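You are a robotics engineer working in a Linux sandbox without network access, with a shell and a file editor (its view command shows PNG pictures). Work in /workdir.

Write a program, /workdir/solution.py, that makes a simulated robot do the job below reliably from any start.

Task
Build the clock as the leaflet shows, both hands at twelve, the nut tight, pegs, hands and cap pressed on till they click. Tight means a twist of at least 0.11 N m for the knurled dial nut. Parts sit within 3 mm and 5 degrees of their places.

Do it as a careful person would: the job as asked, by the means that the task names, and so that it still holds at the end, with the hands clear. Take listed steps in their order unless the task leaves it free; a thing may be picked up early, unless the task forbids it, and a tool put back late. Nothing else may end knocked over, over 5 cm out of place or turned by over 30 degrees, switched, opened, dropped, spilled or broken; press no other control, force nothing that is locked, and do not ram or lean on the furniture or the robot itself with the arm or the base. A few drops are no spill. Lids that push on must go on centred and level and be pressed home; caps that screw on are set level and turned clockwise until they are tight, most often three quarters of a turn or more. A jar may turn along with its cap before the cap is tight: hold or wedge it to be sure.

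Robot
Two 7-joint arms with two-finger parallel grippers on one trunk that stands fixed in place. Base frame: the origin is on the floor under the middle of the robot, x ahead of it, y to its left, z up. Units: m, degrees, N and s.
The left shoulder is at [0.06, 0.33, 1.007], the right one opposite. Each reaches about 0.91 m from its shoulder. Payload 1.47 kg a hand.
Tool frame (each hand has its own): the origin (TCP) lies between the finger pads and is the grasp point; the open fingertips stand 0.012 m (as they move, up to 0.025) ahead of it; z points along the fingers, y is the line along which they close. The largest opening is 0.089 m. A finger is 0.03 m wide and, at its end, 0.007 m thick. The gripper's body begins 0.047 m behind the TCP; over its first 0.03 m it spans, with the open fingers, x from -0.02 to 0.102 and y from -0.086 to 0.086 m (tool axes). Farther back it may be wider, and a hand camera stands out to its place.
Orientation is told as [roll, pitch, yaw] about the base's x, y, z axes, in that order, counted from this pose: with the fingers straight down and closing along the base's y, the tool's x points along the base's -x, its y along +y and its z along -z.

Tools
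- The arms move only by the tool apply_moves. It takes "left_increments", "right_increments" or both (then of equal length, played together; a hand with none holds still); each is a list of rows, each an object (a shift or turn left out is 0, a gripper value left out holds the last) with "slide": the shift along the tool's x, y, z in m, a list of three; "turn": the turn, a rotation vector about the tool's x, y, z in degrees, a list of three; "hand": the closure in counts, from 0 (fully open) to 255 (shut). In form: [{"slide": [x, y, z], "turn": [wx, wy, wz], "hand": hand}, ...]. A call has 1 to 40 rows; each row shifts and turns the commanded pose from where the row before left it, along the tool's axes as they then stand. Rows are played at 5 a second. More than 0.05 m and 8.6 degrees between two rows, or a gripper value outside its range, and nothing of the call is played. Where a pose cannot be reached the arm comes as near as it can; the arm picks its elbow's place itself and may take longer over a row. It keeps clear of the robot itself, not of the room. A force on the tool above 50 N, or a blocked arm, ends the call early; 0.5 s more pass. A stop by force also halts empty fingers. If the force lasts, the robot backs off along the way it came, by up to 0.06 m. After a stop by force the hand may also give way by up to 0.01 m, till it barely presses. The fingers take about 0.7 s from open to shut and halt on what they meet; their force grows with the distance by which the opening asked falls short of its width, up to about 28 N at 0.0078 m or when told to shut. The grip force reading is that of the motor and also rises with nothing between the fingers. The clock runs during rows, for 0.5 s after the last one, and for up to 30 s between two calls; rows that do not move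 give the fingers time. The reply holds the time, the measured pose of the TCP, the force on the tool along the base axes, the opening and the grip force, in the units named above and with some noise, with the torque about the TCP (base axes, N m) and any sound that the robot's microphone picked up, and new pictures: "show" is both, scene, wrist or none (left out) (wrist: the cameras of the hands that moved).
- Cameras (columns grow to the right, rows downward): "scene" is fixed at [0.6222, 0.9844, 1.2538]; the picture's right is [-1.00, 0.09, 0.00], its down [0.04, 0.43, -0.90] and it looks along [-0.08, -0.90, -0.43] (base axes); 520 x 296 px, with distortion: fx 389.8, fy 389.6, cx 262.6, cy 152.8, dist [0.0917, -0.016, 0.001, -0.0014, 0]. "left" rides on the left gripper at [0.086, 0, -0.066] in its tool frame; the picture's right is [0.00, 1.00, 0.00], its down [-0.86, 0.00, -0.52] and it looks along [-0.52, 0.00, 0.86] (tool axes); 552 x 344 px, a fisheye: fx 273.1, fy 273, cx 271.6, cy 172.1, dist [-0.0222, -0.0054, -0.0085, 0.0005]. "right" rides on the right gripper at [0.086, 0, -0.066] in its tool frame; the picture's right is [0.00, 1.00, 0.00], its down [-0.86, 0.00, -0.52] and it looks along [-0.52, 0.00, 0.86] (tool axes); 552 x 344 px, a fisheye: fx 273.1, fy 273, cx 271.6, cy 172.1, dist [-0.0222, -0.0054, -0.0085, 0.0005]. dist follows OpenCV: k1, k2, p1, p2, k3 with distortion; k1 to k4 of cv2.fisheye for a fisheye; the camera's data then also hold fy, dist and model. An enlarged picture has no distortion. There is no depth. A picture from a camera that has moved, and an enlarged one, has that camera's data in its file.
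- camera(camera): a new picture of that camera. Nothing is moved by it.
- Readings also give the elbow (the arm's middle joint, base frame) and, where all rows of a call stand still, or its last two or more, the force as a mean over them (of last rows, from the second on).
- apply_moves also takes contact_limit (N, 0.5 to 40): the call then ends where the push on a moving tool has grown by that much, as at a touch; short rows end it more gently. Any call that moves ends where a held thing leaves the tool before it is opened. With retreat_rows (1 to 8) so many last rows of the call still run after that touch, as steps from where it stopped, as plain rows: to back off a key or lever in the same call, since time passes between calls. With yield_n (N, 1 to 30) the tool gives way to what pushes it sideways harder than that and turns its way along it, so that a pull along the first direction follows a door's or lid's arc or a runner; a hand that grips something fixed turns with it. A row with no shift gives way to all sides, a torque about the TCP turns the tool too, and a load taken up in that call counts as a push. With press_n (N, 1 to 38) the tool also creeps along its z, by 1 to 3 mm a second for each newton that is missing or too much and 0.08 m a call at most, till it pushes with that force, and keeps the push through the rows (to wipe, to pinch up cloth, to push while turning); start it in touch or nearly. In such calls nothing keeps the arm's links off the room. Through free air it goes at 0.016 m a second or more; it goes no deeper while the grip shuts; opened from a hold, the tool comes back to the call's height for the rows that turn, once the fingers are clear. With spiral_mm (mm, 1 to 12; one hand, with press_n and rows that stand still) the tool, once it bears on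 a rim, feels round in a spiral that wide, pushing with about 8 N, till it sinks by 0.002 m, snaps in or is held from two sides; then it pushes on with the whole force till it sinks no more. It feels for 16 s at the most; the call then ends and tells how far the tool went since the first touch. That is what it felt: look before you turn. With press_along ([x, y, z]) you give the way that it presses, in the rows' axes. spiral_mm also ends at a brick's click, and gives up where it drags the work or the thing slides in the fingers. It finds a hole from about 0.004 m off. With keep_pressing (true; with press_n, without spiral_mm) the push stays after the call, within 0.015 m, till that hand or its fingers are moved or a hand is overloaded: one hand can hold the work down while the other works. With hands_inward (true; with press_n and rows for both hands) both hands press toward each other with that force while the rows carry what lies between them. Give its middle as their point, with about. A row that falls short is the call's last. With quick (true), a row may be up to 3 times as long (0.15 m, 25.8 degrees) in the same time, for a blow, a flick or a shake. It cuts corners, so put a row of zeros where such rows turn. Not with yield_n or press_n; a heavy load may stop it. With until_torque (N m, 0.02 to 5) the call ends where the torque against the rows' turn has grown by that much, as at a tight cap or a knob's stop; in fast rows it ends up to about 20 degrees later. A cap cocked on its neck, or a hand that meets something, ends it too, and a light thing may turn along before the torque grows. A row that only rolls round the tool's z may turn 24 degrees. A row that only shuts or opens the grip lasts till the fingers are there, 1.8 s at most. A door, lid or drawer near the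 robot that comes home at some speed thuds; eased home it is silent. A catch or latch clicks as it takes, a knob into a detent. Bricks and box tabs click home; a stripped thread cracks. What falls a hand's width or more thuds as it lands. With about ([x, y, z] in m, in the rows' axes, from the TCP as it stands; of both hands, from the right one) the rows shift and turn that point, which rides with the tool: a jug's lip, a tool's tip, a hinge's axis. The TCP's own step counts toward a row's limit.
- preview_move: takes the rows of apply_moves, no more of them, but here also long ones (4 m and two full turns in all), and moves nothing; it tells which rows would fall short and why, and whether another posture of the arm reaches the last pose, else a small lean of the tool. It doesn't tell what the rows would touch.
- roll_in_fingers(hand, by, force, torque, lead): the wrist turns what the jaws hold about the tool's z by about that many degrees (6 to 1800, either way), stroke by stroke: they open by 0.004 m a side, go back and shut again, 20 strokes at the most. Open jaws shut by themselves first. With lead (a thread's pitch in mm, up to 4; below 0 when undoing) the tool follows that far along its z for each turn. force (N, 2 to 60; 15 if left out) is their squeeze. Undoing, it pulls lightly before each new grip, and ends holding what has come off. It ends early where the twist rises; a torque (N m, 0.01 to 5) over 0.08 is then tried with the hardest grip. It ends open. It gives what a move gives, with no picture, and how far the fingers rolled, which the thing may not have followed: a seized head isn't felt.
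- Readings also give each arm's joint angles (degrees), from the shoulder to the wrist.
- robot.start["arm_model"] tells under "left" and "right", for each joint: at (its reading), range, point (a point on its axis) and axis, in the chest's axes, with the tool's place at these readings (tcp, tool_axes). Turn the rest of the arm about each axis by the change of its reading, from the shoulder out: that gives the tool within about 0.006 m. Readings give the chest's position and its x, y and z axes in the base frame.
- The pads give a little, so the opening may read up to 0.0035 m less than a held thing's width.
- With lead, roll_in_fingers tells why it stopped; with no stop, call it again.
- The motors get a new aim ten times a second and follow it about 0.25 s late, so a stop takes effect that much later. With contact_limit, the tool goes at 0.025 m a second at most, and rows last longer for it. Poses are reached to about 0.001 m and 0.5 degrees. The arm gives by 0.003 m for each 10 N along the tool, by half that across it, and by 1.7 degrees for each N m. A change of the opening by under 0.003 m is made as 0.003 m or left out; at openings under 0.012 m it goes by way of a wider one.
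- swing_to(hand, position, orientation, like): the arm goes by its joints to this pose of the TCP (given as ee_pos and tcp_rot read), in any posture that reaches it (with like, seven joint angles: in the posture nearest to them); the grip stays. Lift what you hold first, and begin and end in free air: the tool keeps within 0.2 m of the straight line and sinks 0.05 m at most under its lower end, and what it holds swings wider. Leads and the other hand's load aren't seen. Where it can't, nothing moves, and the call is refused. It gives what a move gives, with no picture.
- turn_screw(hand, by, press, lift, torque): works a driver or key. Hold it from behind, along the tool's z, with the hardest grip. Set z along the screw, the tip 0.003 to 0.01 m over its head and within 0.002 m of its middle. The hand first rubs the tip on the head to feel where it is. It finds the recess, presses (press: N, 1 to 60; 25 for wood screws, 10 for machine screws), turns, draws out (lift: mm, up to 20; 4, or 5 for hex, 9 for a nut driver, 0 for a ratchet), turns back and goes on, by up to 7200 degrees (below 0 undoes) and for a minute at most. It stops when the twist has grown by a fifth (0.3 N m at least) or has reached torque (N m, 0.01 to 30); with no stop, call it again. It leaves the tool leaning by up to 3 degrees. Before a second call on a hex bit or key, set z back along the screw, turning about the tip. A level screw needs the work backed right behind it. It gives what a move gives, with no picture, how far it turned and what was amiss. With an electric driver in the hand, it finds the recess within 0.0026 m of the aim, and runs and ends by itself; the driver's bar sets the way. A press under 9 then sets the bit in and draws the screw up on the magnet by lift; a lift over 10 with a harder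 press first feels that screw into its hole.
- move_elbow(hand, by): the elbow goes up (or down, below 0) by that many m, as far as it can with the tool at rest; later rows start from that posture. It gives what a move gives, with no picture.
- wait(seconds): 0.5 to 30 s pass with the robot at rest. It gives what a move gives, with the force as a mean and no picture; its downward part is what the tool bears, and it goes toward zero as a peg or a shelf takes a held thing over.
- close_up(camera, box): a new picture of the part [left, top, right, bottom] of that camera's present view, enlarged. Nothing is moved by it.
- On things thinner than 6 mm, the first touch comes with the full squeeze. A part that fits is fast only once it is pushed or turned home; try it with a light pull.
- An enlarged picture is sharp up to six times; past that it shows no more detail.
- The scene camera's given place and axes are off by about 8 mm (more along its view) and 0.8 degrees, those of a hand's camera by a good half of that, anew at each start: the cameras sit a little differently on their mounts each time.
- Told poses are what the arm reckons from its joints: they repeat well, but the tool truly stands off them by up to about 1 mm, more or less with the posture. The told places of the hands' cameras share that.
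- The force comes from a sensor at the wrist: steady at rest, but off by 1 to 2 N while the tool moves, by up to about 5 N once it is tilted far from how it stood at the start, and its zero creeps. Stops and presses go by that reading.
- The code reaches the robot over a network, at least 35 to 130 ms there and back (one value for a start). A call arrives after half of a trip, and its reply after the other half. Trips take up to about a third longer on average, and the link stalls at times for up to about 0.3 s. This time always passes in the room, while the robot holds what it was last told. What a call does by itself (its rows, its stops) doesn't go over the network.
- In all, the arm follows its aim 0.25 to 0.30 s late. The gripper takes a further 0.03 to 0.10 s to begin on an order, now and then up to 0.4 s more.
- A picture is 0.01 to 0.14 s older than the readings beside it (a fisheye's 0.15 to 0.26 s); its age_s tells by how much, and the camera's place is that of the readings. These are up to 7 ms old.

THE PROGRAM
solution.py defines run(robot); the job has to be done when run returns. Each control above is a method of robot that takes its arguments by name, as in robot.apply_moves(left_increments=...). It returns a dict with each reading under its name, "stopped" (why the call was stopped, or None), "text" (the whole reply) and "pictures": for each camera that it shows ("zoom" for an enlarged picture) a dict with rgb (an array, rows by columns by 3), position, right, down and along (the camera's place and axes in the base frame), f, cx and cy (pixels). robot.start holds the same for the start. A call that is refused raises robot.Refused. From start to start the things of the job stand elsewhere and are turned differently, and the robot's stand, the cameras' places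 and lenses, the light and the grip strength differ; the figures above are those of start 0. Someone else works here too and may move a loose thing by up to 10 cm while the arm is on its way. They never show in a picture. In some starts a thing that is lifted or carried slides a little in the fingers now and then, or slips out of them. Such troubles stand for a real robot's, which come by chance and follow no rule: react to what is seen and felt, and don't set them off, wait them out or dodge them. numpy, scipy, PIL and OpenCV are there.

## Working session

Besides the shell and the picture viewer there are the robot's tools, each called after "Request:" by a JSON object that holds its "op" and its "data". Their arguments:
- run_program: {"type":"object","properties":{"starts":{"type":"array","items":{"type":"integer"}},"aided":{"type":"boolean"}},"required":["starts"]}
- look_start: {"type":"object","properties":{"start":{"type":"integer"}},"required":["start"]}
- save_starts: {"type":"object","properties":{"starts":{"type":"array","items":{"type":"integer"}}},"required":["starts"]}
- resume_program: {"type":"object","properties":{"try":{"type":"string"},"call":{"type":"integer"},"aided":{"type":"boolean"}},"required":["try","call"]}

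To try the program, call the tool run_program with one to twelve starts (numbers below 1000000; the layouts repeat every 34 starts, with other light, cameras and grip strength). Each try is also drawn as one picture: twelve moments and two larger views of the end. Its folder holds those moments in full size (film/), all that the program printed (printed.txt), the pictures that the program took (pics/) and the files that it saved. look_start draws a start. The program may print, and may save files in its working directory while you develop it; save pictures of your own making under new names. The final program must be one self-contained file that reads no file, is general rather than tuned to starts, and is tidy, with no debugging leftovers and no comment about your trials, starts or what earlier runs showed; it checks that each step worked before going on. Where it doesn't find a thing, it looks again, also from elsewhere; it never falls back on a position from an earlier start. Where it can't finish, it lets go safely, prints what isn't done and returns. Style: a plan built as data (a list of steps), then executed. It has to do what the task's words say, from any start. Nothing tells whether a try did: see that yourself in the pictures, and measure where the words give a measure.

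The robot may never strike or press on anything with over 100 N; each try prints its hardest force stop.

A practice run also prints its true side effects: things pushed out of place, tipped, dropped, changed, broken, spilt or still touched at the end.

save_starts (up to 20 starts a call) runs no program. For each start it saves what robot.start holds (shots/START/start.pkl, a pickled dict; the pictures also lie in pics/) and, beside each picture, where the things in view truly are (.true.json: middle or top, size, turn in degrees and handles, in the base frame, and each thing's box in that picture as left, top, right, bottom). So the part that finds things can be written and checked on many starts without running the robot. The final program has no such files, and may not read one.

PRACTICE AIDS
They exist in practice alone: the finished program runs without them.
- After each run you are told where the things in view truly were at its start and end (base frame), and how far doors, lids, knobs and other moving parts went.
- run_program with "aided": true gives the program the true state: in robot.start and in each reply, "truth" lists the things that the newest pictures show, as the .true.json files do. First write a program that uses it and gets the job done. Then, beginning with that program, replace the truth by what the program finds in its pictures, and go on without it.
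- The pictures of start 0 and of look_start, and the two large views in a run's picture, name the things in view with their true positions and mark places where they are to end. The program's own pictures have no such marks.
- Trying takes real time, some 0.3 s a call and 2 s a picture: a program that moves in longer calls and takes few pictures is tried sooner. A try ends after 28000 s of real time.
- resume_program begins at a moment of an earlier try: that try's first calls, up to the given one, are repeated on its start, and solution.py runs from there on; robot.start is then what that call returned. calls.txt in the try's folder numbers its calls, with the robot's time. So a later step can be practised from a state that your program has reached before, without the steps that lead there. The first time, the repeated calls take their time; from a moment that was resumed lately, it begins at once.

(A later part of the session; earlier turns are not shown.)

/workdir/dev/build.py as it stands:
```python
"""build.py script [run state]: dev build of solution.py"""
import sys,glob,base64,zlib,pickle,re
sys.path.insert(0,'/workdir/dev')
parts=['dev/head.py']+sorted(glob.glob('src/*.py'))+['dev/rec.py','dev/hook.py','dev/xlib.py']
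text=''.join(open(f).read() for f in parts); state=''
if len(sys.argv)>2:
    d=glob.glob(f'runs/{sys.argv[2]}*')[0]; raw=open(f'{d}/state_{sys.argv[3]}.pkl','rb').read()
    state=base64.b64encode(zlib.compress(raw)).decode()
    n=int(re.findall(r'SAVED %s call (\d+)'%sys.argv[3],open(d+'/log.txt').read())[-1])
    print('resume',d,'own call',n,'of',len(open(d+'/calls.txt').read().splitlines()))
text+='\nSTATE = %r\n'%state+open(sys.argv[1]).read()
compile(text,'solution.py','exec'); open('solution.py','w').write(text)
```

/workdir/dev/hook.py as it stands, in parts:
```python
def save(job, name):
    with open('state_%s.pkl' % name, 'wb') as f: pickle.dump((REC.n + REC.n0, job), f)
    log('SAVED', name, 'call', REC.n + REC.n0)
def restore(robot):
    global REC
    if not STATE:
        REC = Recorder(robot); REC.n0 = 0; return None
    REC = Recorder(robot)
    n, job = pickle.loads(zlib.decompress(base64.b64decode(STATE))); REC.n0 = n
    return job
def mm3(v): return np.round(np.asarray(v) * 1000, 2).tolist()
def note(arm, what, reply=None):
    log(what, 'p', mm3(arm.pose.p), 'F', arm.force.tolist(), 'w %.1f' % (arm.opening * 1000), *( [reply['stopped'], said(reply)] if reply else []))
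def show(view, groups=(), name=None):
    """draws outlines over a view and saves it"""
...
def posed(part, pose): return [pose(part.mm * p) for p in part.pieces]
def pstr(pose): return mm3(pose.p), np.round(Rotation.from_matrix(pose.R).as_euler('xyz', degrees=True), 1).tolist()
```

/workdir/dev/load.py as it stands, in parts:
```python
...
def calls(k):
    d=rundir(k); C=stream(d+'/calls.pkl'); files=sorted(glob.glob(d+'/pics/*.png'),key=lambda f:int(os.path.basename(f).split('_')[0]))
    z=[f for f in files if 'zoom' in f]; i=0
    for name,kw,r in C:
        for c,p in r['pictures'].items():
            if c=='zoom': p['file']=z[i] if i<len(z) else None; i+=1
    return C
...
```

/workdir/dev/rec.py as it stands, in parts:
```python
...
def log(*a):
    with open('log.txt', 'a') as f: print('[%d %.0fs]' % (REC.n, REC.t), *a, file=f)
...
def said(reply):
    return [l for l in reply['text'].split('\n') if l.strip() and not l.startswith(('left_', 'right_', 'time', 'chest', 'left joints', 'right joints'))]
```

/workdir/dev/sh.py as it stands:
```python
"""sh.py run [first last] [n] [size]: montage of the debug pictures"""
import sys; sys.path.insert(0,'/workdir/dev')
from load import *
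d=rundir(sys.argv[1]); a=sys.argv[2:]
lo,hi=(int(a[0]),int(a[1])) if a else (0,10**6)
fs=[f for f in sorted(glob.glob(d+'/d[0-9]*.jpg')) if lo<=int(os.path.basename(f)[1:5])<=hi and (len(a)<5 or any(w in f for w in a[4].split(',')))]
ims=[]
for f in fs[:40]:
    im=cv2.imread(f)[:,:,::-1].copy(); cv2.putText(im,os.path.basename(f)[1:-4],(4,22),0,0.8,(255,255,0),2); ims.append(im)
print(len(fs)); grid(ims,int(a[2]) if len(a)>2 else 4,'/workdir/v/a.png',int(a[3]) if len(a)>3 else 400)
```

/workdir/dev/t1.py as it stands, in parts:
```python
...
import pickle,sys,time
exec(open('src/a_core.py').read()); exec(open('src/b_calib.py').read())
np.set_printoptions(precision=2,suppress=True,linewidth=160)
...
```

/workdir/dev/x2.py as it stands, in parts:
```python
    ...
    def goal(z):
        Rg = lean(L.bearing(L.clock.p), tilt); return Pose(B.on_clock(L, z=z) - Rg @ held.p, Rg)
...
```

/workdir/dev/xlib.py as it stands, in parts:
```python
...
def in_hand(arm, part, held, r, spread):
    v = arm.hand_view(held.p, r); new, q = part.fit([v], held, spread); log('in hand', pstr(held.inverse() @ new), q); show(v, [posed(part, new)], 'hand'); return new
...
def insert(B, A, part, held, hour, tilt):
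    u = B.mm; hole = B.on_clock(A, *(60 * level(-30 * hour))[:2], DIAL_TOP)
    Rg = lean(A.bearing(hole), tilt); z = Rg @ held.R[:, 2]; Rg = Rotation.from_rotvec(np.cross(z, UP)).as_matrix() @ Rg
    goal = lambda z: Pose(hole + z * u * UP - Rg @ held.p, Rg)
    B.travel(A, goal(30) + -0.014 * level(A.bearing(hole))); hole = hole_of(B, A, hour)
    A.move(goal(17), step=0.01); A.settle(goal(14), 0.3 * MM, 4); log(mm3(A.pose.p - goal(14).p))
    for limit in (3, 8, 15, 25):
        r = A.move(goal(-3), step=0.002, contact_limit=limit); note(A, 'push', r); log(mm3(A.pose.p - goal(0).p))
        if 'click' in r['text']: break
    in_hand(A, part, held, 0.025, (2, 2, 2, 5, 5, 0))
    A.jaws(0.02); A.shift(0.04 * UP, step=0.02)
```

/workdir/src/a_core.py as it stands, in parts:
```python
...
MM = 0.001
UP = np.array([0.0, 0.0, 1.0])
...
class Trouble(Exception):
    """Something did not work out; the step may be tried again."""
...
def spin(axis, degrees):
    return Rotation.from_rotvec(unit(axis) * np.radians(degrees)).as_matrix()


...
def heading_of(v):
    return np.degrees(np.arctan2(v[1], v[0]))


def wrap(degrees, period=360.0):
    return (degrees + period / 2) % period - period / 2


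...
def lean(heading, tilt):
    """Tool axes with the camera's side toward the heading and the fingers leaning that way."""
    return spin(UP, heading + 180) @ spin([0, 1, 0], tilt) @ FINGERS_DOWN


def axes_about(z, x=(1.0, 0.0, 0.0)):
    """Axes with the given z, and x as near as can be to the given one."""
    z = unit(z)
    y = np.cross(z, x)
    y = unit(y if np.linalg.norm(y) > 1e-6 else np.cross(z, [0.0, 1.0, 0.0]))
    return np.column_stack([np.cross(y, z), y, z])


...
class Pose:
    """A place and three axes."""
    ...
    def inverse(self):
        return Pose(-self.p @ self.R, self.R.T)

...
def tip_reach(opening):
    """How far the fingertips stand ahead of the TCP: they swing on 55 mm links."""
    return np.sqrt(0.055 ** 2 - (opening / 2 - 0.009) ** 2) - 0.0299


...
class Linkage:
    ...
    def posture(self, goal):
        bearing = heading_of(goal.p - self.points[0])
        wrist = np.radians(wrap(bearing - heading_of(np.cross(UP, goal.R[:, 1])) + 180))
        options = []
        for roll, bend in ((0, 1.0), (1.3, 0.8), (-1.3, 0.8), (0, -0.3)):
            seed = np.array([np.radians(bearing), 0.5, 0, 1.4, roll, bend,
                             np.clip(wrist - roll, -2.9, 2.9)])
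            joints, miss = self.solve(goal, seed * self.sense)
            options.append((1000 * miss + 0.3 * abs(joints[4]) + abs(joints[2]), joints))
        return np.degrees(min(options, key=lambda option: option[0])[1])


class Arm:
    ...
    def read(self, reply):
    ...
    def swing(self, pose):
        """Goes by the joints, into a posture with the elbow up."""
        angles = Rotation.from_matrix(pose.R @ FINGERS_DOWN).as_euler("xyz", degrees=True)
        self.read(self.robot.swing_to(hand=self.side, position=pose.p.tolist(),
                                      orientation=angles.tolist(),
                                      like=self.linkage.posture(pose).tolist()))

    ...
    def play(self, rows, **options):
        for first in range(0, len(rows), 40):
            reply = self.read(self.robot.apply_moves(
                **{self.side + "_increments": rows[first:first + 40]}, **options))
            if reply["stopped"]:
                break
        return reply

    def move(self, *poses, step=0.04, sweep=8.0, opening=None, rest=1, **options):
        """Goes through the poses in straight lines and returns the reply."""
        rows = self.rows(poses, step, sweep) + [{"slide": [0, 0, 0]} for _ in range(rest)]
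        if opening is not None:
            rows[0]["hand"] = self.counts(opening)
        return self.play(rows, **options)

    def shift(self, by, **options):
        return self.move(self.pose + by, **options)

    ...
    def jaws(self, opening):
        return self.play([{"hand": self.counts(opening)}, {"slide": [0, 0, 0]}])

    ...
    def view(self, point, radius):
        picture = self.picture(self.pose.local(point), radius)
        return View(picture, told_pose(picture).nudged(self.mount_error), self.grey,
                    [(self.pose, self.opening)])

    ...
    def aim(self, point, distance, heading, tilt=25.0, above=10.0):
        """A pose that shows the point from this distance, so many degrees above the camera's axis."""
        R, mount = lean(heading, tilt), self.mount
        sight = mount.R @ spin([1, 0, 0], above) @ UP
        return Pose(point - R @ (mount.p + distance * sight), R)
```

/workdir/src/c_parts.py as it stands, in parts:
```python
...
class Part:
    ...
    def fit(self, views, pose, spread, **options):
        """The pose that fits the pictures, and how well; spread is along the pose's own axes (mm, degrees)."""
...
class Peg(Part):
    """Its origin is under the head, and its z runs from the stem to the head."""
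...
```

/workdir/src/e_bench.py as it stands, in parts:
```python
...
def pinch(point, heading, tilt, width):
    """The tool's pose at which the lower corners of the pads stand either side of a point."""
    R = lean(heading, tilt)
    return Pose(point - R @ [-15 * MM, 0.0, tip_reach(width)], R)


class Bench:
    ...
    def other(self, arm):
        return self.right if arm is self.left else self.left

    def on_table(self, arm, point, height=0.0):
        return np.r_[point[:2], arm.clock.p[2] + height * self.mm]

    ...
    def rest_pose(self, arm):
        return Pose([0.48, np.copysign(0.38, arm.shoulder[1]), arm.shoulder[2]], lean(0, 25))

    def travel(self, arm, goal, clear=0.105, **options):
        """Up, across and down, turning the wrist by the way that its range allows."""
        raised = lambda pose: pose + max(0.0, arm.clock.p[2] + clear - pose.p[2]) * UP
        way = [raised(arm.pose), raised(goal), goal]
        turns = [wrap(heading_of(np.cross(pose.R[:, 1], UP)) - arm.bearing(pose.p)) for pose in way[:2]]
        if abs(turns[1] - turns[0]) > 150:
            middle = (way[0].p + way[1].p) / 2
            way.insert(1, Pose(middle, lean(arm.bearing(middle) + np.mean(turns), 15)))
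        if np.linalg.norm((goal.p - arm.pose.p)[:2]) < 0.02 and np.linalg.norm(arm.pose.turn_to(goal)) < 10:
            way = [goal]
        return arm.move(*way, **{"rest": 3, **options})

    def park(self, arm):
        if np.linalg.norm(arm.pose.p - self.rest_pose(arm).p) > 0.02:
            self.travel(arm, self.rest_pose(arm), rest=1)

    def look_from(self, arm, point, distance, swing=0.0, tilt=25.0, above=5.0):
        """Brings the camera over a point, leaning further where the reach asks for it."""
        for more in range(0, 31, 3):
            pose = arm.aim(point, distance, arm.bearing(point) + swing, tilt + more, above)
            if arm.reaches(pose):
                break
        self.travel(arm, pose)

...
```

Request:
{"op": "resume_program", "data": {"try": "021_start11", "call": 142}}

```text
start 11: the program ran to its end; ended at 284 s after 58 calls; force stops 6, the hardest at 70 N; side effects: none; picture: runs/022_start11/film.png
truly, at the start (base frame, m): clock case middle [0.701, 0.008, 0.754], turned -87.0 degrees; clock movement middle [0.563, 0.239, 0.771], turned -85.0 degrees; printed clock dial middle [0.704, 0.333, 0.781], turned -85.0 degrees; rubber washer middle [0.544, 0.331, 0.753], turned -85.0 degrees; brass washer middle [0.538, 0.407, 0.753], turned -85.0 degrees; teal hour peg middle [0.541, -0.273, 0.75], turned 146.0 degrees; teal hour peg middle [0.567, -0.334, 0.757], turned -87.0 degrees; orange hour peg middle [0.621, -0.28, 0.757], turned -87.0 degrees; teal hour peg middle [0.599, -0.121, 0.743], turned 114.0 degrees; teal hour peg middle [0.488, -0.191, 0.743], turned 68.0 degrees; orange hour peg middle [0.651, -0.156, 0.75], turned 35.0 degrees; teal hour peg middle [0.616, -0.215, 0.75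], turned 15.0 degrees; teal hour peg middle [0.604, -0.336, 0.75], turned -100.0 degrees; orange hour peg middle [0.727, -0.344, 0.75], turned 14.0 degrees; teal hour peg middle [0.675, -0.226, 0.757], turned -87.0 degrees; teal hour peg middle [0.654, -0.296, 0.75], turned -2.0 degrees
truly, at the end (base frame, m): clock case middle [0.7, 0.009, 0.754], turned -87.0 degrees; clock movement middle [0.687, 0.008, 0.772], turned -87.0 degrees; printed clock dial middle [0.681, 0.008, 0.764], turned -87.0 degrees; teal hour peg middle [0.542, -0.273, 0.75], turned 89.0 degrees; teal hour peg middle [0.567, -0.334, 0.757], turned -87.0 degrees; orange hour peg middle [0.651, -0.156, 0.749], turned 108.0 degrees; teal hour peg middle [0.616, -0.216, 0.75], turned 62.0 degrees; teal hour peg middle [0.604, -0.337, 0.75], turned 150.0 degrees; orange hour peg middle [0.727, -0.344, 0.75], turned 61.0 degrees; teal hour peg middle [0.676, -0.227, 0.757], turned -87.0 degrees; teal hour peg middle [0.655, -0.296, 0.75], turned 42.0 degrees; orange hour peg middle [0.563, -0.232, 0.757], turned -87.0 degrees; knurled dial nut middle [0.754, -0.393, 0.747], turned 100.0 degrees; short hour hand middle [0.76, -0.177, 0.747], turned -87.0 degrees; long minute hand middle [0.773, -0.238, 0.747], turned -87.0 degrees; yellow centre cap middle [0.8, -0.371, 0.748], turned -120.0 degrees
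```

```bash
cd /workdir && cat runs/022_start11/log.txt | cut -c1-420; python dev/sh.py 022 0 999 5 340
```

```text
[3 201s] close ([621.14, -279.98, 758.98], [-0.0, 0.0, 5.0]) 0.9915966386554622
[4 204s] down p [621.9, -280.4, 791.2] F [0.1, -0.2, -0.2] w 20.9 None []
[5 205s] shut p [621.9, -280.4, 791.2] F [0.2, -0.1, 0.0] w 13.3 None []
[6 207s] up p [621.5, -280.6, 807.0] F [-0.1, -0.2, -0.1] w 13.3 None []
[8 209s] in hand ([-0.03, -0.36, -0.02], [0.2, 0.8, 0.0]) 0.9382716049382716
[10 212s] hole [[0.99, -0.11, 0.0]]
[15 217s] [0.44, 0.32, -0.02]
[16 219s] push p [747.3, 10.8, 808.5] F [0.8, -0.1, -1.5] w 13.3 stopped in row 6 (right hand): the force on the tool changed by as much as was asked; the commanded pose now lies on the row's line, as far along as the tool got ["stopped in row 6 (right hand): the force on the tool changed by as much as was asked; the commanded pose now lies on the row's line, as far along as the tool got"]
[16 219s] [0.14, -0.48, 9.18]
[17 221s] push p [747.5, 10.4, 805.2] F [0.3, -0.3, -0.5] w 13.3 stopped in row 7 (right hand): the force on the tool changed by as much as was asked; the commanded pose now lies on the row's line, as far along as the tool got ["stopped in row 7 (right hand): the force on the tool changed by as much as was asked; the commanded pose now lies on the row's line, as far along as the tool got"]
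[17 221s] [0.34, -0.88, 5.88]
[18 223s] push p [748.3, 11.0, 804.6] F [-1.2, -3.0, 9.3] w 13.3 None []
[18 223s] [1.14, -0.28, 5.28]
[19 224s] push p [748.4, 11.5, 799.3] F [-0.4, -3.3, 12.3] w 13.3 None ['heard: snap']
[19 224s] [1.24, 0.22, -0.02]
[20 224s] in hand ([-2.62, 0.51, -0.68], [3.8, 15.4, 0.5]) 0.8666666666666667
[22 228s] SAVED peg1 call 164
[24 231s] ([649.11, -156.27, 750.01], [161.4, 90.0, 0.0]) 0.9913793103448276
[26 238s] ([649.78, -156.76, 750.01], [161.3, 90.0, 0.0]) 1.0
[27 240s] down p [667.2, -150.6, 775.9] F [0.0, 0.0, 0.1] w 11.9 stopped in row 9 (right hand): the force on the tool changed by as much as was asked; the commanded pose now lies on the row's line, as far along as the tool got ["stopped in row 9 (right hand): the force on the tool changed by as much as was asked; the commanded pose now lies on the row's line, as far along as the tool got"]
[28 242s] shut p [667.3, -150.6, 776.3] F [0.3, 0.3, 1.2] w 0.0 None []
[30 244s] in hand ([0.02, -0.65, 1.71], [0.0, 0.0, 0.0]) 0.012658227848101266
[30 244s] SAVED stem call 172
[31 246s] [ 152.5  -82.2  -85.5   82.5  -85.7   99.8 -175.5]
[31 246s] take z [0.8358 0.4649 0.2922] [ 0.1845 -0.7389  0.648 ]
[32 250s] [ 67.1  91.2  -3.4  23.3 -84.7  98.2  72.1]
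[33 251s] near p [561.2, -178.4, 854.8] F [0.2, -1.0, -1.3] w 24.1 None ['left hand out of reach, approached as far as the arm can: row 1 (row 1: the arm is stretched; short by 0.008 m and 2.0 degrees)']
[34 251s] ([1.69, -0.14, 0.06], [-0.0, 0.0, -0.0]) 0.03968253968253968
[35 252s] at p [562.9, -177.0, 852.8] F [0.2, -1.5, -0.8] w 24.1 None ['left hand out of reach, approached as far as the arm can: row 2 (row 2: the arm is stretched; short by 0.005 m and 1.0 degrees)']
[35 252s] [-43.01, 4.61, 36.31]
[36 254s] shut p [562.8, -177.0, 852.8] F [0.2, -1.4, -0.8] w 0.0 None []
[36 254s]  p [639.6, -140.0, 842.0] F [-0.3, -0.2, -0.6] w 0.0
[41 256s] in hand ([2.4, -1.49, 0.03], [-0.2, -0.6, 0.0]) 0.03968253968253968
[42 256s] ([0.12, 2.48, 1.15], [-1.3, 0.1, -0.0]) 0.045454545454545456
[46 260s] hole []
[51 273s] [-115.5, -149.02, 20.72]
[52 274s] push p [593.5, -164.7, 861.5] F [-3.2, -0.2, 0.4] w 0.0 stopped in row 1 (left hand): the force on the tool changed by as much as was asked (hand on the other arm); the commanded pose now lies on the row's line, as far along as the tool got ['stops so far: 6, the hardest at 70 N', "stopped in row 1 (left hand): the force on the tool changed by as much as was asked (hand on the other arm); the commanded pose
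[52 274s] [-116.0, -150.32, 36.53]
[53 276s] push p [592.2, -165.5, 861.2] F [-4.4, -0.5, 0.6] w 0.0 stopped in row 5 (left hand): the force on the tool changed by as much as was asked (hand on the other arm); the commanded pose now lies on the row's line, as far along as the tool got ['stops so far: 6, the hardest at 70 N', "stopped in row 5 (left hand): the force on the tool changed by as much as was asked (hand on the other arm); the commanded pose
[53 276s] [-117.3, -151.12, 36.23]
[54 278s] push p [592.2, -167.1, 861.0] F [-2.3, -1.4, -0.1] w 0.0 stopped in row 7 (left hand): the force on the tool changed by as much as was asked (hand on the other arm); the commanded pose now lies on the row's line, as far along as the tool got ['stops so far: 6, the hardest at 70 N', "stopped in row 7 (left hand): the force on the tool changed by as much as was asked (hand on the other arm); the commanded pos
[54 278s] [-117.3, -152.72, 36.03]
[55 281s] push p [591.5, -168.3, 859.8] F [-3.0, -1.2, -0.7] w 0.0 stopped in row 11 (left hand): the force on the tool changed by as much as was asked (hand on the other arm); the commanded pose now lies on the row's line, as far along as the tool got ['stops so far: 6, the hardest at 70 N', "stopped in row 11 (left hand): the force on the tool changed by as much as was asked (hand on the other arm); the commanded p
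[55 281s] [-118.0, -153.92, 34.83]
[56 281s] in hand ([-1.3, -1.12, -0.83], [1.0, -0.5, -0.0]) 0.0859375
[58 284s] SAVED peg2 call 200
14
```

View /workdir/v/a.png

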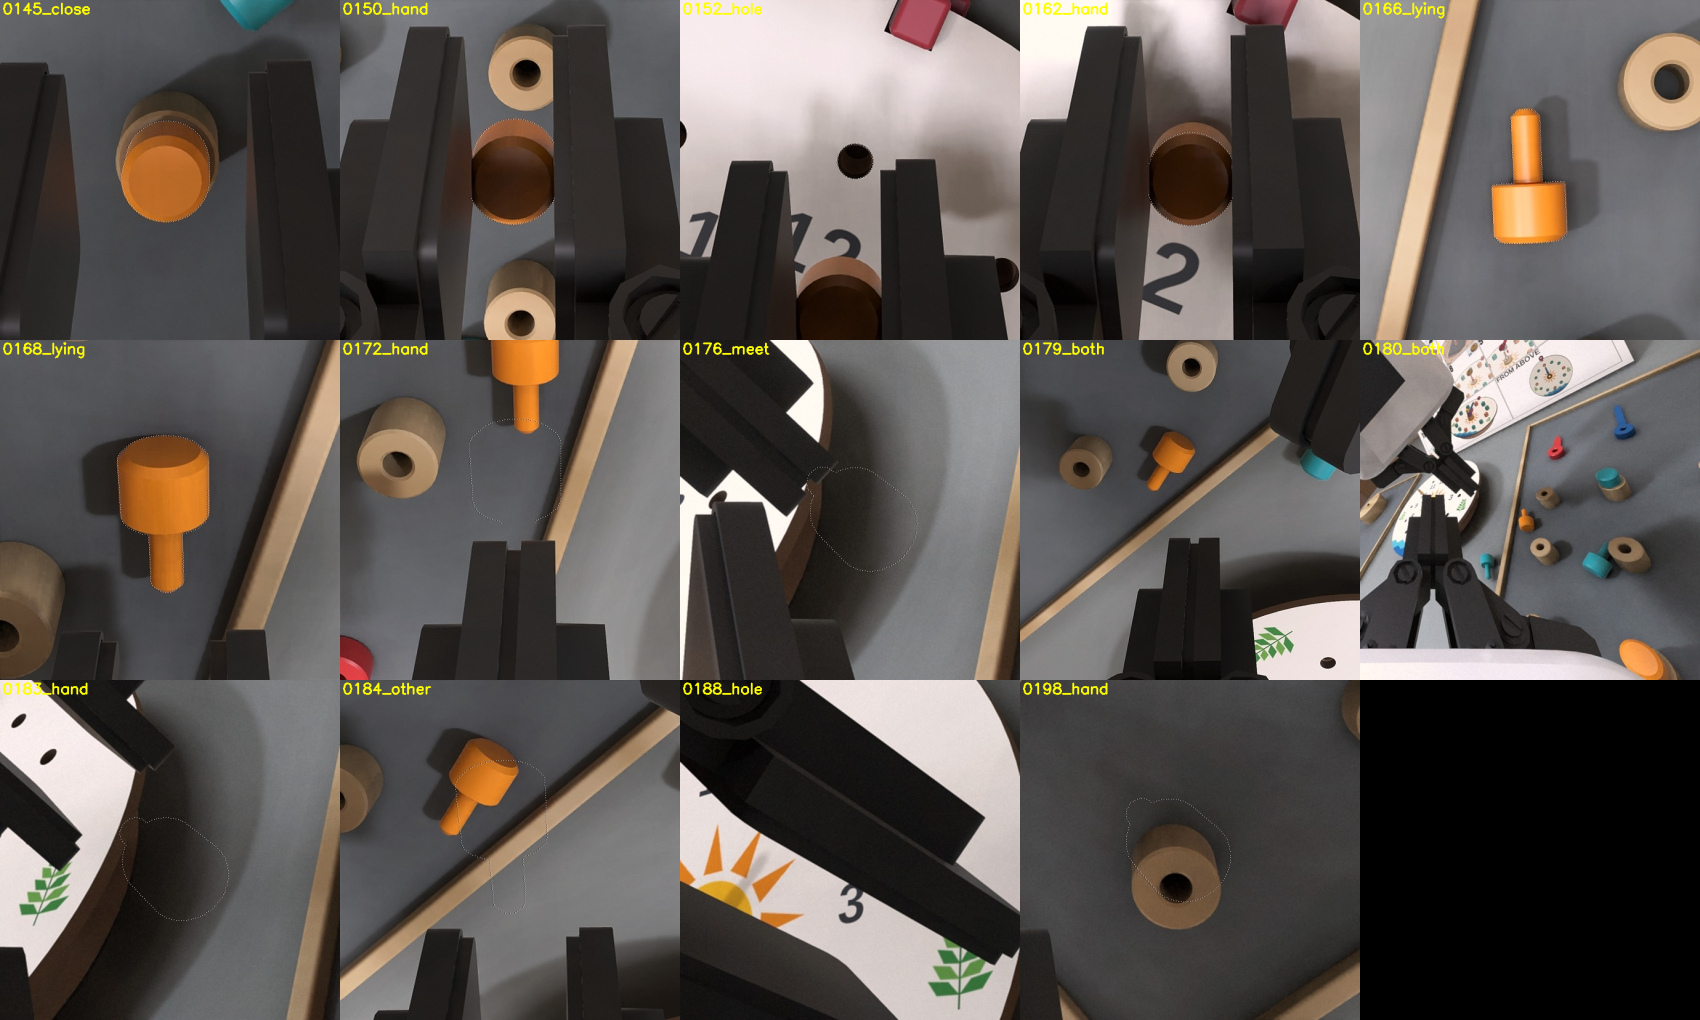

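```bash
cd /workdir && cat dev/x1.py; python - <<'E'
import sys; sys.path.insert(0,'dev')
from load import *
C=calls('014'); print(C[0][2]['arm_model']['right'])
for run,idx in (('014',(0,1,2,3,4,25,26,27,50)),('022',(0,2,9,23,25,31))):
    C=calls(run)
    for i in idx:
        n,kw,r=C[i]
        if 'left_ee_pos' in r: print(run,i,n,r['left_joint angles'],r['right_joint angles'],np.round(kw.get('like',[])))
E
```

```text
def run(robot):
    B = restore(robot); L, R = B.left, B.right
    for A, s in ((L, 1), (R, -1)):
        for tilt, x, w in ((0, 0.55, 0.02), (15, 0.55, 0.02), (30, 0.55, 0.02), (45, 0.55, 0.02), (30, 0.55, 0.06), (30, 0.8, 0.02)):
            P = B.on_table(A, [x, 0.02 if x < 0.7 else s * 0.08]); g = pinch(P, A.bearing(P), tilt, w)
            B.travel(A, g + 0.004 * UP, opening=w); out = []
            for n in (2, 6, 12):
                r = A.play([{'slide': [0, 0, 0]}] * 8, press_n=n, press_along=(-UP @ A.pose.R).tolist())
                out.append('dz %.2f F %.1f' % ((A.pose.p[2] - g.p[2]) * 1000, A.force[2]))
            log(A.side, tilt, x, w, out, said(r))
            A.shift(0.01 * UP)
        B.park(A)
{'at': [65.2, -26.81, -37.97, 126.27, -16.76, 75.96, -145.58], 'range': [[-175.0, 175.0], [-116.0, 118.0], [-175.0, 175.0], [-3.0, 181.0], [-175.0, 175.0], [-95.0, 178.0], [-175.0, 175.0]], 'point': [[0.06, -0.33, 0.0], [0.06, -0.33, 0.0], [0.0046, -0.45, 0.2615], [0.0494, -0.43, 0.2802], [0.3507, -0.2501, 0.2696], [0.3507, -0.2501, 0.2696], [0.4136, -0.2071, 0.1727]], 'axis': [[0.0, 0.0, 1.0], [-0.9078, 0.4195, 0.0], [-0.1892, -0.4095, 0.8925], [-0.4854, 0.8291, 0.2775], [0.8002, 0.5491, -0.2412], [-0.5663, 0.8242, -0.0024], [0.0026, -0.0011, -1.0]], 'slides': [False, False, False, False, False, False, False], 'tcp': [0.414, -0.2073, 0.0229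], 'tool_axes': [[-1.0, -0.0014, -0.0026], [-0.0014, 1.0, -0.0011], [0.0026, -0.0011, -1.0]]}
014 0 start [29.5, -5.9, 0.2, 112.2, 0.0, 73.6, -150.4] [65.2, -26.8, -38.0, 126.3, -16.8, 76.0, -145.6] []
014 1 swing_to [-7.9, -27.3, 0.0, 145.3, 5.6, 37.5, -11.7] [65.2, -26.8, -37.9, 126.3, -16.8, 76.0, -145.6] [ -8. -27.  -0. 145.   5.  37. -12.]
014 2 swing_to [-7.9, -27.4, -0.1, 145.2, 5.6, 37.7, -11.8] [-6.6, -27.4, -1.2, 145.4, 4.6, 37.4, -10.9] [ -8. -27.  -0. 145.   5.  37. -11.]
014 3 apply_moves [-7.9, -27.3, 0.0, 145.2, 5.6, 37.6, -11.7] [13.2, 21.2, 19.0, 95.2, -11.0, 39.9, 6.9] []
014 26 apply_moves [-7.9, -27.3, -0.1, 145.2, 5.6, 37.6, -11.8] [2.7, -28.0, -10.0, 145.4, -2.5, 37.5, -5.7] []
014 27 apply_moves [9.4, 18.0, 19.1, 99.8, -9.6, 38.3, 6.2] [2.7, -28.0, -10.1, 145.4, -2.5, 37.5, -5.8] []
014 50 apply_moves [-13.3, -27.5, 5.1, 145.3, 9.5, 37.7, -14.5] [2.7, -28.0, -10.0, 145.4, -2.5, 37.5, -5.7] []
022 0 start [30.8, 8.0, 2.2, 121.2, 0.0, 25.9, -0.3] [138.7, -45.3, -115.7, 106.4, 2.7, 29.4, -70.1] []
022 2 apply_moves [9.7, -29.3, -16.6, 145.9, -8.6, 37.4, -0.8] [153.3, -23.4, -151.8, 126.1, -43.7, 10.9, 33.1] []
022 9 apply_moves [9.7, -29.3, -16.6, 145.9, -8.6, 37.5, -0.8] [175.4, -61.1, -131.1, 73.5, -60.1, 42.1, 29.7] []
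022 23 apply_moves [9.7, -29.3, -16.6, 145.9, -8.6, 37.5, -0.8] [133.0, -41.3, -113.3, 120.5, -73.2, 33.4, 49.7] []
022 25 apply_moves [9.7, -29.3, -16.6, 145.9, -8.6, 37.5, -0.8] [152.2, -74.3, -102.3, 79.9, -72.3, 81.1, -149.5] []
022 31 apply_moves [9.7, -29.3, -16.6, 145.9, -8.6, 37.4, -0.8] [152.5, -82.2, -85.5, 82.5, -85.7, 99.8, -175.5] []
```

```bash
cd /workdir && python - <<'E'
s=open('src/a_core.py').read()
s=s.replace("wrap(bearing - heading_of(np.cross(UP, goal.R[:, 1])) + 180)","wrap(bearing - heading_of(np.cross(UP, goal.R[:, 1])))")
s=s.replace('''            if reply["stopped"]:
                break
        return reply
''','''            if "out of reach" in reply["text"]:
                raise Trouble(f"the {self.side} arm falls short")
            if reply["stopped"]:
                if not options:
                    raise Trouble(reply["stopped"])
                break
        return reply
''')
open('src/a_core.py','w').write(s)
s=open('src/e_bench.py').read()
s=s.replace("np.cross(pose.R[:, 1], UP)","np.cross(UP, pose.R[:, 1])")
open('src/e_bench.py','w').write(s)
s=open('dev/hook.py').read()
s=s.replace("*( [reply['stopped'], said(reply)] if reply else [])","*([[l.split('; the commanded')[0][:170] for l in said(reply) if not l.startswith('stops so')]] if reply else [])")
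s=s.replace("def pstr(pose): return mm3(pose.p), np.round(Rotation.from_matrix(pose.R).as_euler('xyz', degrees=True), 1).tolist()","def pstr(pose): return mm3(pose.p), np.round(Rotation.from_matrix(pose.R).as_rotvec(degrees=True), 1).tolist()")
open('dev/hook.py','w').write(s)
s=open('dev/xlib.py').read()
s=s.replace('''    for limit in (3, 8, 15, 25):
        r = A.move(goal(-3), step=0.002, contact_limit=limit); note(A, 'push', r); log(mm3(A.pose.p - goal(0).p))
        if 'click' in r['text']: break
''','''    O = B.other(A); s = np.sign(A.shoulder[1]); B.travel(O, O.aim(hole, 0.36, s * 75, 65, 30)); show(O.view(hole, 0.03), [], 'side')
    r = A.move(goal(0), step=0.002, contact_limit=3); note(A, 'touch', r); log(mm3(A.pose.p - goal(0).p)); show(O.view(hole, 0.03), [], 'side')
    for limit in (6, 12, 18, 25, 35):
        r = A.play([{'slide': [0, 0, 0]}] * 6, press_n=limit, press_along=(-UP @ A.pose.R).tolist()); note(A, 'push', r); log(mm3(A.pose.p - goal(0).p))
        if 'snap' in r['text']: break
    show(O.view(hole, 0.03), [], 'side')
''')
open('dev/xlib.py','w').write(s)
E
cat > dev/x7.py <<'E'
def run(robot):
    B = restore(robot); L, R = B.left, B.right; u = B.mm
    R.shift(0.1 * UP); R.swing(B.rest_pose(R)); part = Peg(u, 'teal')
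    spot = B.on_table(R, [0.488, -0.191], 6); B.look_from(R, spot, 0.2); v = R.view(spot, 0.05)
    fits = [part.fit([v], Pose(spot, spin(UP, a) @ spin([0, 1, 0], 90)), (.1, 3, 3, 15, 0, 0)) for a in range(0, 360, 30)]
    pose, q = max(fits, key=lambda f: f[1]); log(pstr(pose), q, heading_of(pose.R[:, 2])); show(v, [posed(part, pose)], 'lying')
    def grasp(pose):
        Rg = lean(heading_of(pose.R[:, 2]), 0); return Pose(pose.p - Rg @ [18 * MM, 0, tip_reach(0.005) - 6 * u + 1.2 * MM], Rg)
    B.travel(R, grasp(pose) + 0.03 * UP, opening=0.012); v = R.view(pose.p, 0.025); pose, q = part.fit([v], pose, (.1, 3, 3, 10, 0, 0)); log(pstr(pose), q); show(v, [posed(part, pose)], 'lying')
    r = R.move(grasp(pose) + 0.012 * UP, grasp(pose), step=0.004, contact_limit=4); note(R, 'down', r); log(R.joints)
    r = R.jaws(0); note(R, 'shut', r); held = R.pose.inverse() @ pose; assert R.opening > 0.003
    R.shift(0.05 * UP, step=0.015, rest=3); held = in_hand(R, part, held, 0.025, (.3, 2, 2, 3, 2, 0))
    save(B, 'stem')
    meet = B.on_table(R, [0.55, -0.05], 90); away = spin([0, 1, 0], -30)
    Rg = away @ lean(90, 60); B.travel(R, Pose(meet - Rg @ held.p, Rg)); log(R.joints)
    pose = R.pose @ held + (L.clock.p - R.clock.p)
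    def take(pose, back=0):
        axes = Pose(pose.p, axes_about(pose.R[:, 2], -Rg[:, 2]))
        return axes @ pinch(np.array([-2.5 * MM, 0, 2 * MM + back]), 0, 30, 12 * u)
    log('take z', take(pose).R[:, 2], take(pose).R[:, 0])
    B.travel(L, take(pose, 0.04) + [0, 0.04, 0], opening=0.024); log(L.joints); r = L.move(take(pose, 0.02), step=0.01, rest=3); note(L, 'near', r)
    v = L.view(pose.p, 0.025); new, q = part.fit([v], pose, (2, 2, .5, 1, 1, 0)); log(pstr(pose.inverse() @ new), q); pose = new; show(v, [posed(part, pose)], 'meet')
    r = L.move(take(pose), step=0.004, contact_limit=4); note(L, 'at', r); log(mm3(L.pose.p - take(pose).p))
    r = L.jaws(0); note(L, 'shut', r); note(R, ''); held = L.pose.inverse() @ pose; show(R.view(pose.p, 0.04), [], 'both'); show(L.view(pose.p, 0.1), [], 'both')
    R.jaws(0.014); R.move(R.pose + -0.02 * pose.R[:, 2], step=0.01, rest=3)
    held = in_hand(L, part, held, 0.025, (2, 2, 0.3, 2, 2, 0))
    v = R.view(pose.p, 0.025); new, q = part.fit([v], L.pose @ held, (2, 2, 2, 5, 5, 0)); log(pstr((L.pose @ held).inverse() @ new), q); show(v, [posed(part, new)], 'other')
    R.move(R.pose + -0.08 * R.pose.R[:, 2]); B.park(R)
    insert(B, L, part, held, 2, 30)
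    save(B, 'peg2')
E
python dev/build.py dev/x7.py 022 peg1
```

```text
resume runs/022_start11 own call 164 of 200
```

Request:
{"op": "resume_program", "data": {"try": "022_start11", "call": 164}}

```text
start 11: the program ran to its end; ended at 299 s after 43 calls; force stops 0; side effects: none; picture: runs/023_start11/film.png
truly, at the start (base frame, m): clock case middle [0.701, 0.008, 0.754], turned -87.0 degrees; clock movement middle [0.563, 0.239, 0.771], turned -85.0 degrees; printed clock dial middle [0.704, 0.333, 0.781], turned -85.0 degrees; rubber washer middle [0.544, 0.331, 0.753], turned -85.0 degrees; brass washer middle [0.538, 0.407, 0.753], turned -85.0 degrees; teal hour peg middle [0.541, -0.273, 0.75], turned 146.0 degrees; teal hour peg middle [0.567, -0.334, 0.757], turned -87.0 degrees; orange hour peg middle [0.621, -0.28, 0.757], turned -87.0 degrees; teal hour peg middle [0.599, -0.121, 0.743], turned 114.0 degrees; teal hour peg middle [0.488, -0.191, 0.743], turned 68.0 degrees; orange hour peg middle [0.651, -0.156, 0.75], turned 35.0 degrees; teal hour peg middle [0.616, -0.215, 0.75], turned 15.0 degrees; teal hour peg middle [0.604, -0.336, 0.75], turned -100.0 degrees; orange hour peg middle [0.727, -0.344, 0.75], turned 14.0 degrees; teal hour peg middle [0.675, -0.226, 0.757], turned -87.0 degrees; teal hour peg middle [0.654, -0.296, 0.75], turned -2.0 degrees
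truly, at the end (base frame, m): clock case middle [0.701, 0.008, 0.754], turned -87.0 degrees; clock movement middle [0.688, 0.008, 0.772], turned -87.0 degrees; printed clock dial middle [0.682, 0.008, 0.764], turned -87.0 degrees; brass washer middle [0.538, 0.408, 0.753], turned -86.0 degrees; teal hour peg middle [0.541, -0.273, 0.75], turned 89.0 degrees; teal hour peg middle [0.567, -0.335, 0.757], turned -87.0 degrees; orange hour peg middle [0.747, 0.011, 0.765], turned -66.0 degrees; teal hour peg middle [0.599, -0.121, 0.743], turned 114.0 degrees; teal hour peg middle [0.717, -0.048, 0.769], turned -154.0 degrees; orange hour peg middle [0.651, -0.157, 0.75], turned 108.0 degrees; teal hour peg middle [0.616, -0.216, 0.75], turned 62.0 degrees; teal hour peg middle [0.604, -0.337, 0.75], turned 150.0 degrees; orange hour peg middle [0.727, -0.344, 0.75], turned 61.0 degrees; teal hour peg middle [0.675, -0.227, 0.757], turned -87.0 degrees; teal hour peg middle [0.654, -0.297, 0.75], turned 42.0 degrees; orange hour peg middle [0.562, -0.232, 0.757], turned -87.0 degrees
```

```bash
cd /workdir && cat runs/023_start11/log.txt | cut -c1-320; python dev/sh.py 023 0 999 5 340
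```

```text
[4 237s] ([489.0, -190.35, 743.67], [17.0, 88.8, -17.0]) 0.984 -21.722627692280916
[6 242s] ([489.77, -192.5, 743.67], [17.1, 88.8, -17.1]) 0.963302752293578
[7 244s] down p [474.0, -185.8, 763.6] F [0.2, -0.4, 0.3] w 11.9 []
[7 244s] [-105.1  -27.9  126.3  133.3   39.6   35.9   12.6]
[8 246s] shut p [474.0, -185.7, 763.6] F [0.0, -0.2, 0.2] w 5.0 []
[10 248s] in hand ([0.03, 0.31, -0.14], [0.1, -0.7, 0.0]) 0.9647058823529412
[10 248s] SAVED stem call 174
[11 253s] [-123.4  -34.5  130.1  127.2  111.3   75.6 -174.9]
[11 253s] take z [ 0.2502 -0.8627 -0.4394] [-0.4299 -0.5057  0.748 ]
[12 257s] [ 125.4  -64.4 -105.8  138.8  -23.8   -5.5  -91. ]
[13 260s] near p [529.3, -24.7, 875.4] F [0.9, -0.1, 0.5] w 24.1 []
[14 260s] ([1.35, -1.01, 0.22], [0.0, 0.3, 0.0]) 0.9915254237288136
[15 262s] at p [539.6, -32.2, 858.5] F [0.9, -0.3, 0.6] w 24.1 []
[15 262s] [0.65, 0.06, -0.66]
[16 263s] shut p [539.6, -32.2, 858.6] F [0.9, -0.3, 0.6] w 13.3 []
[16 263s]  p [552.4, -76.2, 832.2] F [-0.4, -0.6, -0.5] w 4.7
[21 266s] in hand ([-0.11, -0.37, 0.03], [0.2, 0.9, -0.0]) 0.95
[22 266s] ([0.36, 2.13, -0.76], [-0.7, 0.3, 0.0]) 0.7909090909090909
[26 276s] hole [[0.27, 0.2, 0.0]]
[30 281s] [0.26, 0.05, 0.22]
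[33 286s] touch p [714.4, -46.6, 806.5] F [0.8, -0.1, 0.5] w 13.3 ['stopped in row 6 (left hand): the force on the tool changed by as much as was asked']
[33 286s] [-0.24, -0.05, 8.72]
[35 288s] push p [714.6, -46.7, 805.7] F [-1.5, 1.6, 6.4] w 13.3 []
[35 288s] [-0.04, -0.15, 7.92]
[36 290s] push p [714.6, -46.6, 801.7] F [-2.8, 2.4, 10.1] w 13.3 []
[36 290s] [-0.04, -0.05, 3.92]
[37 292s] push p [715.9, -47.5, 800.5] F [-2.8, 2.8, 17.4] w 13.3 []
[37 292s] [1.26, -0.95, 2.72]
[38 294s] push p [716.4, -48.0, 799.5] F [-2.1, 2.3, 24.4] w 13.3 []
[38 294s] [1.76, -1.45, 1.72]
[39 295s] push p [716.8, -47.9, 795.2] F [-4.1, 4.1, 34.5] w 13.3 []
[39 295s] [2.16, -1.35, -2.58]
[41 295s] in hand ([1.46, -0.74, 0.57], [-2.4, 0.1, 0.0]) 0.2857142857142857
[43 299s] SAVED peg2 call 207
13
```

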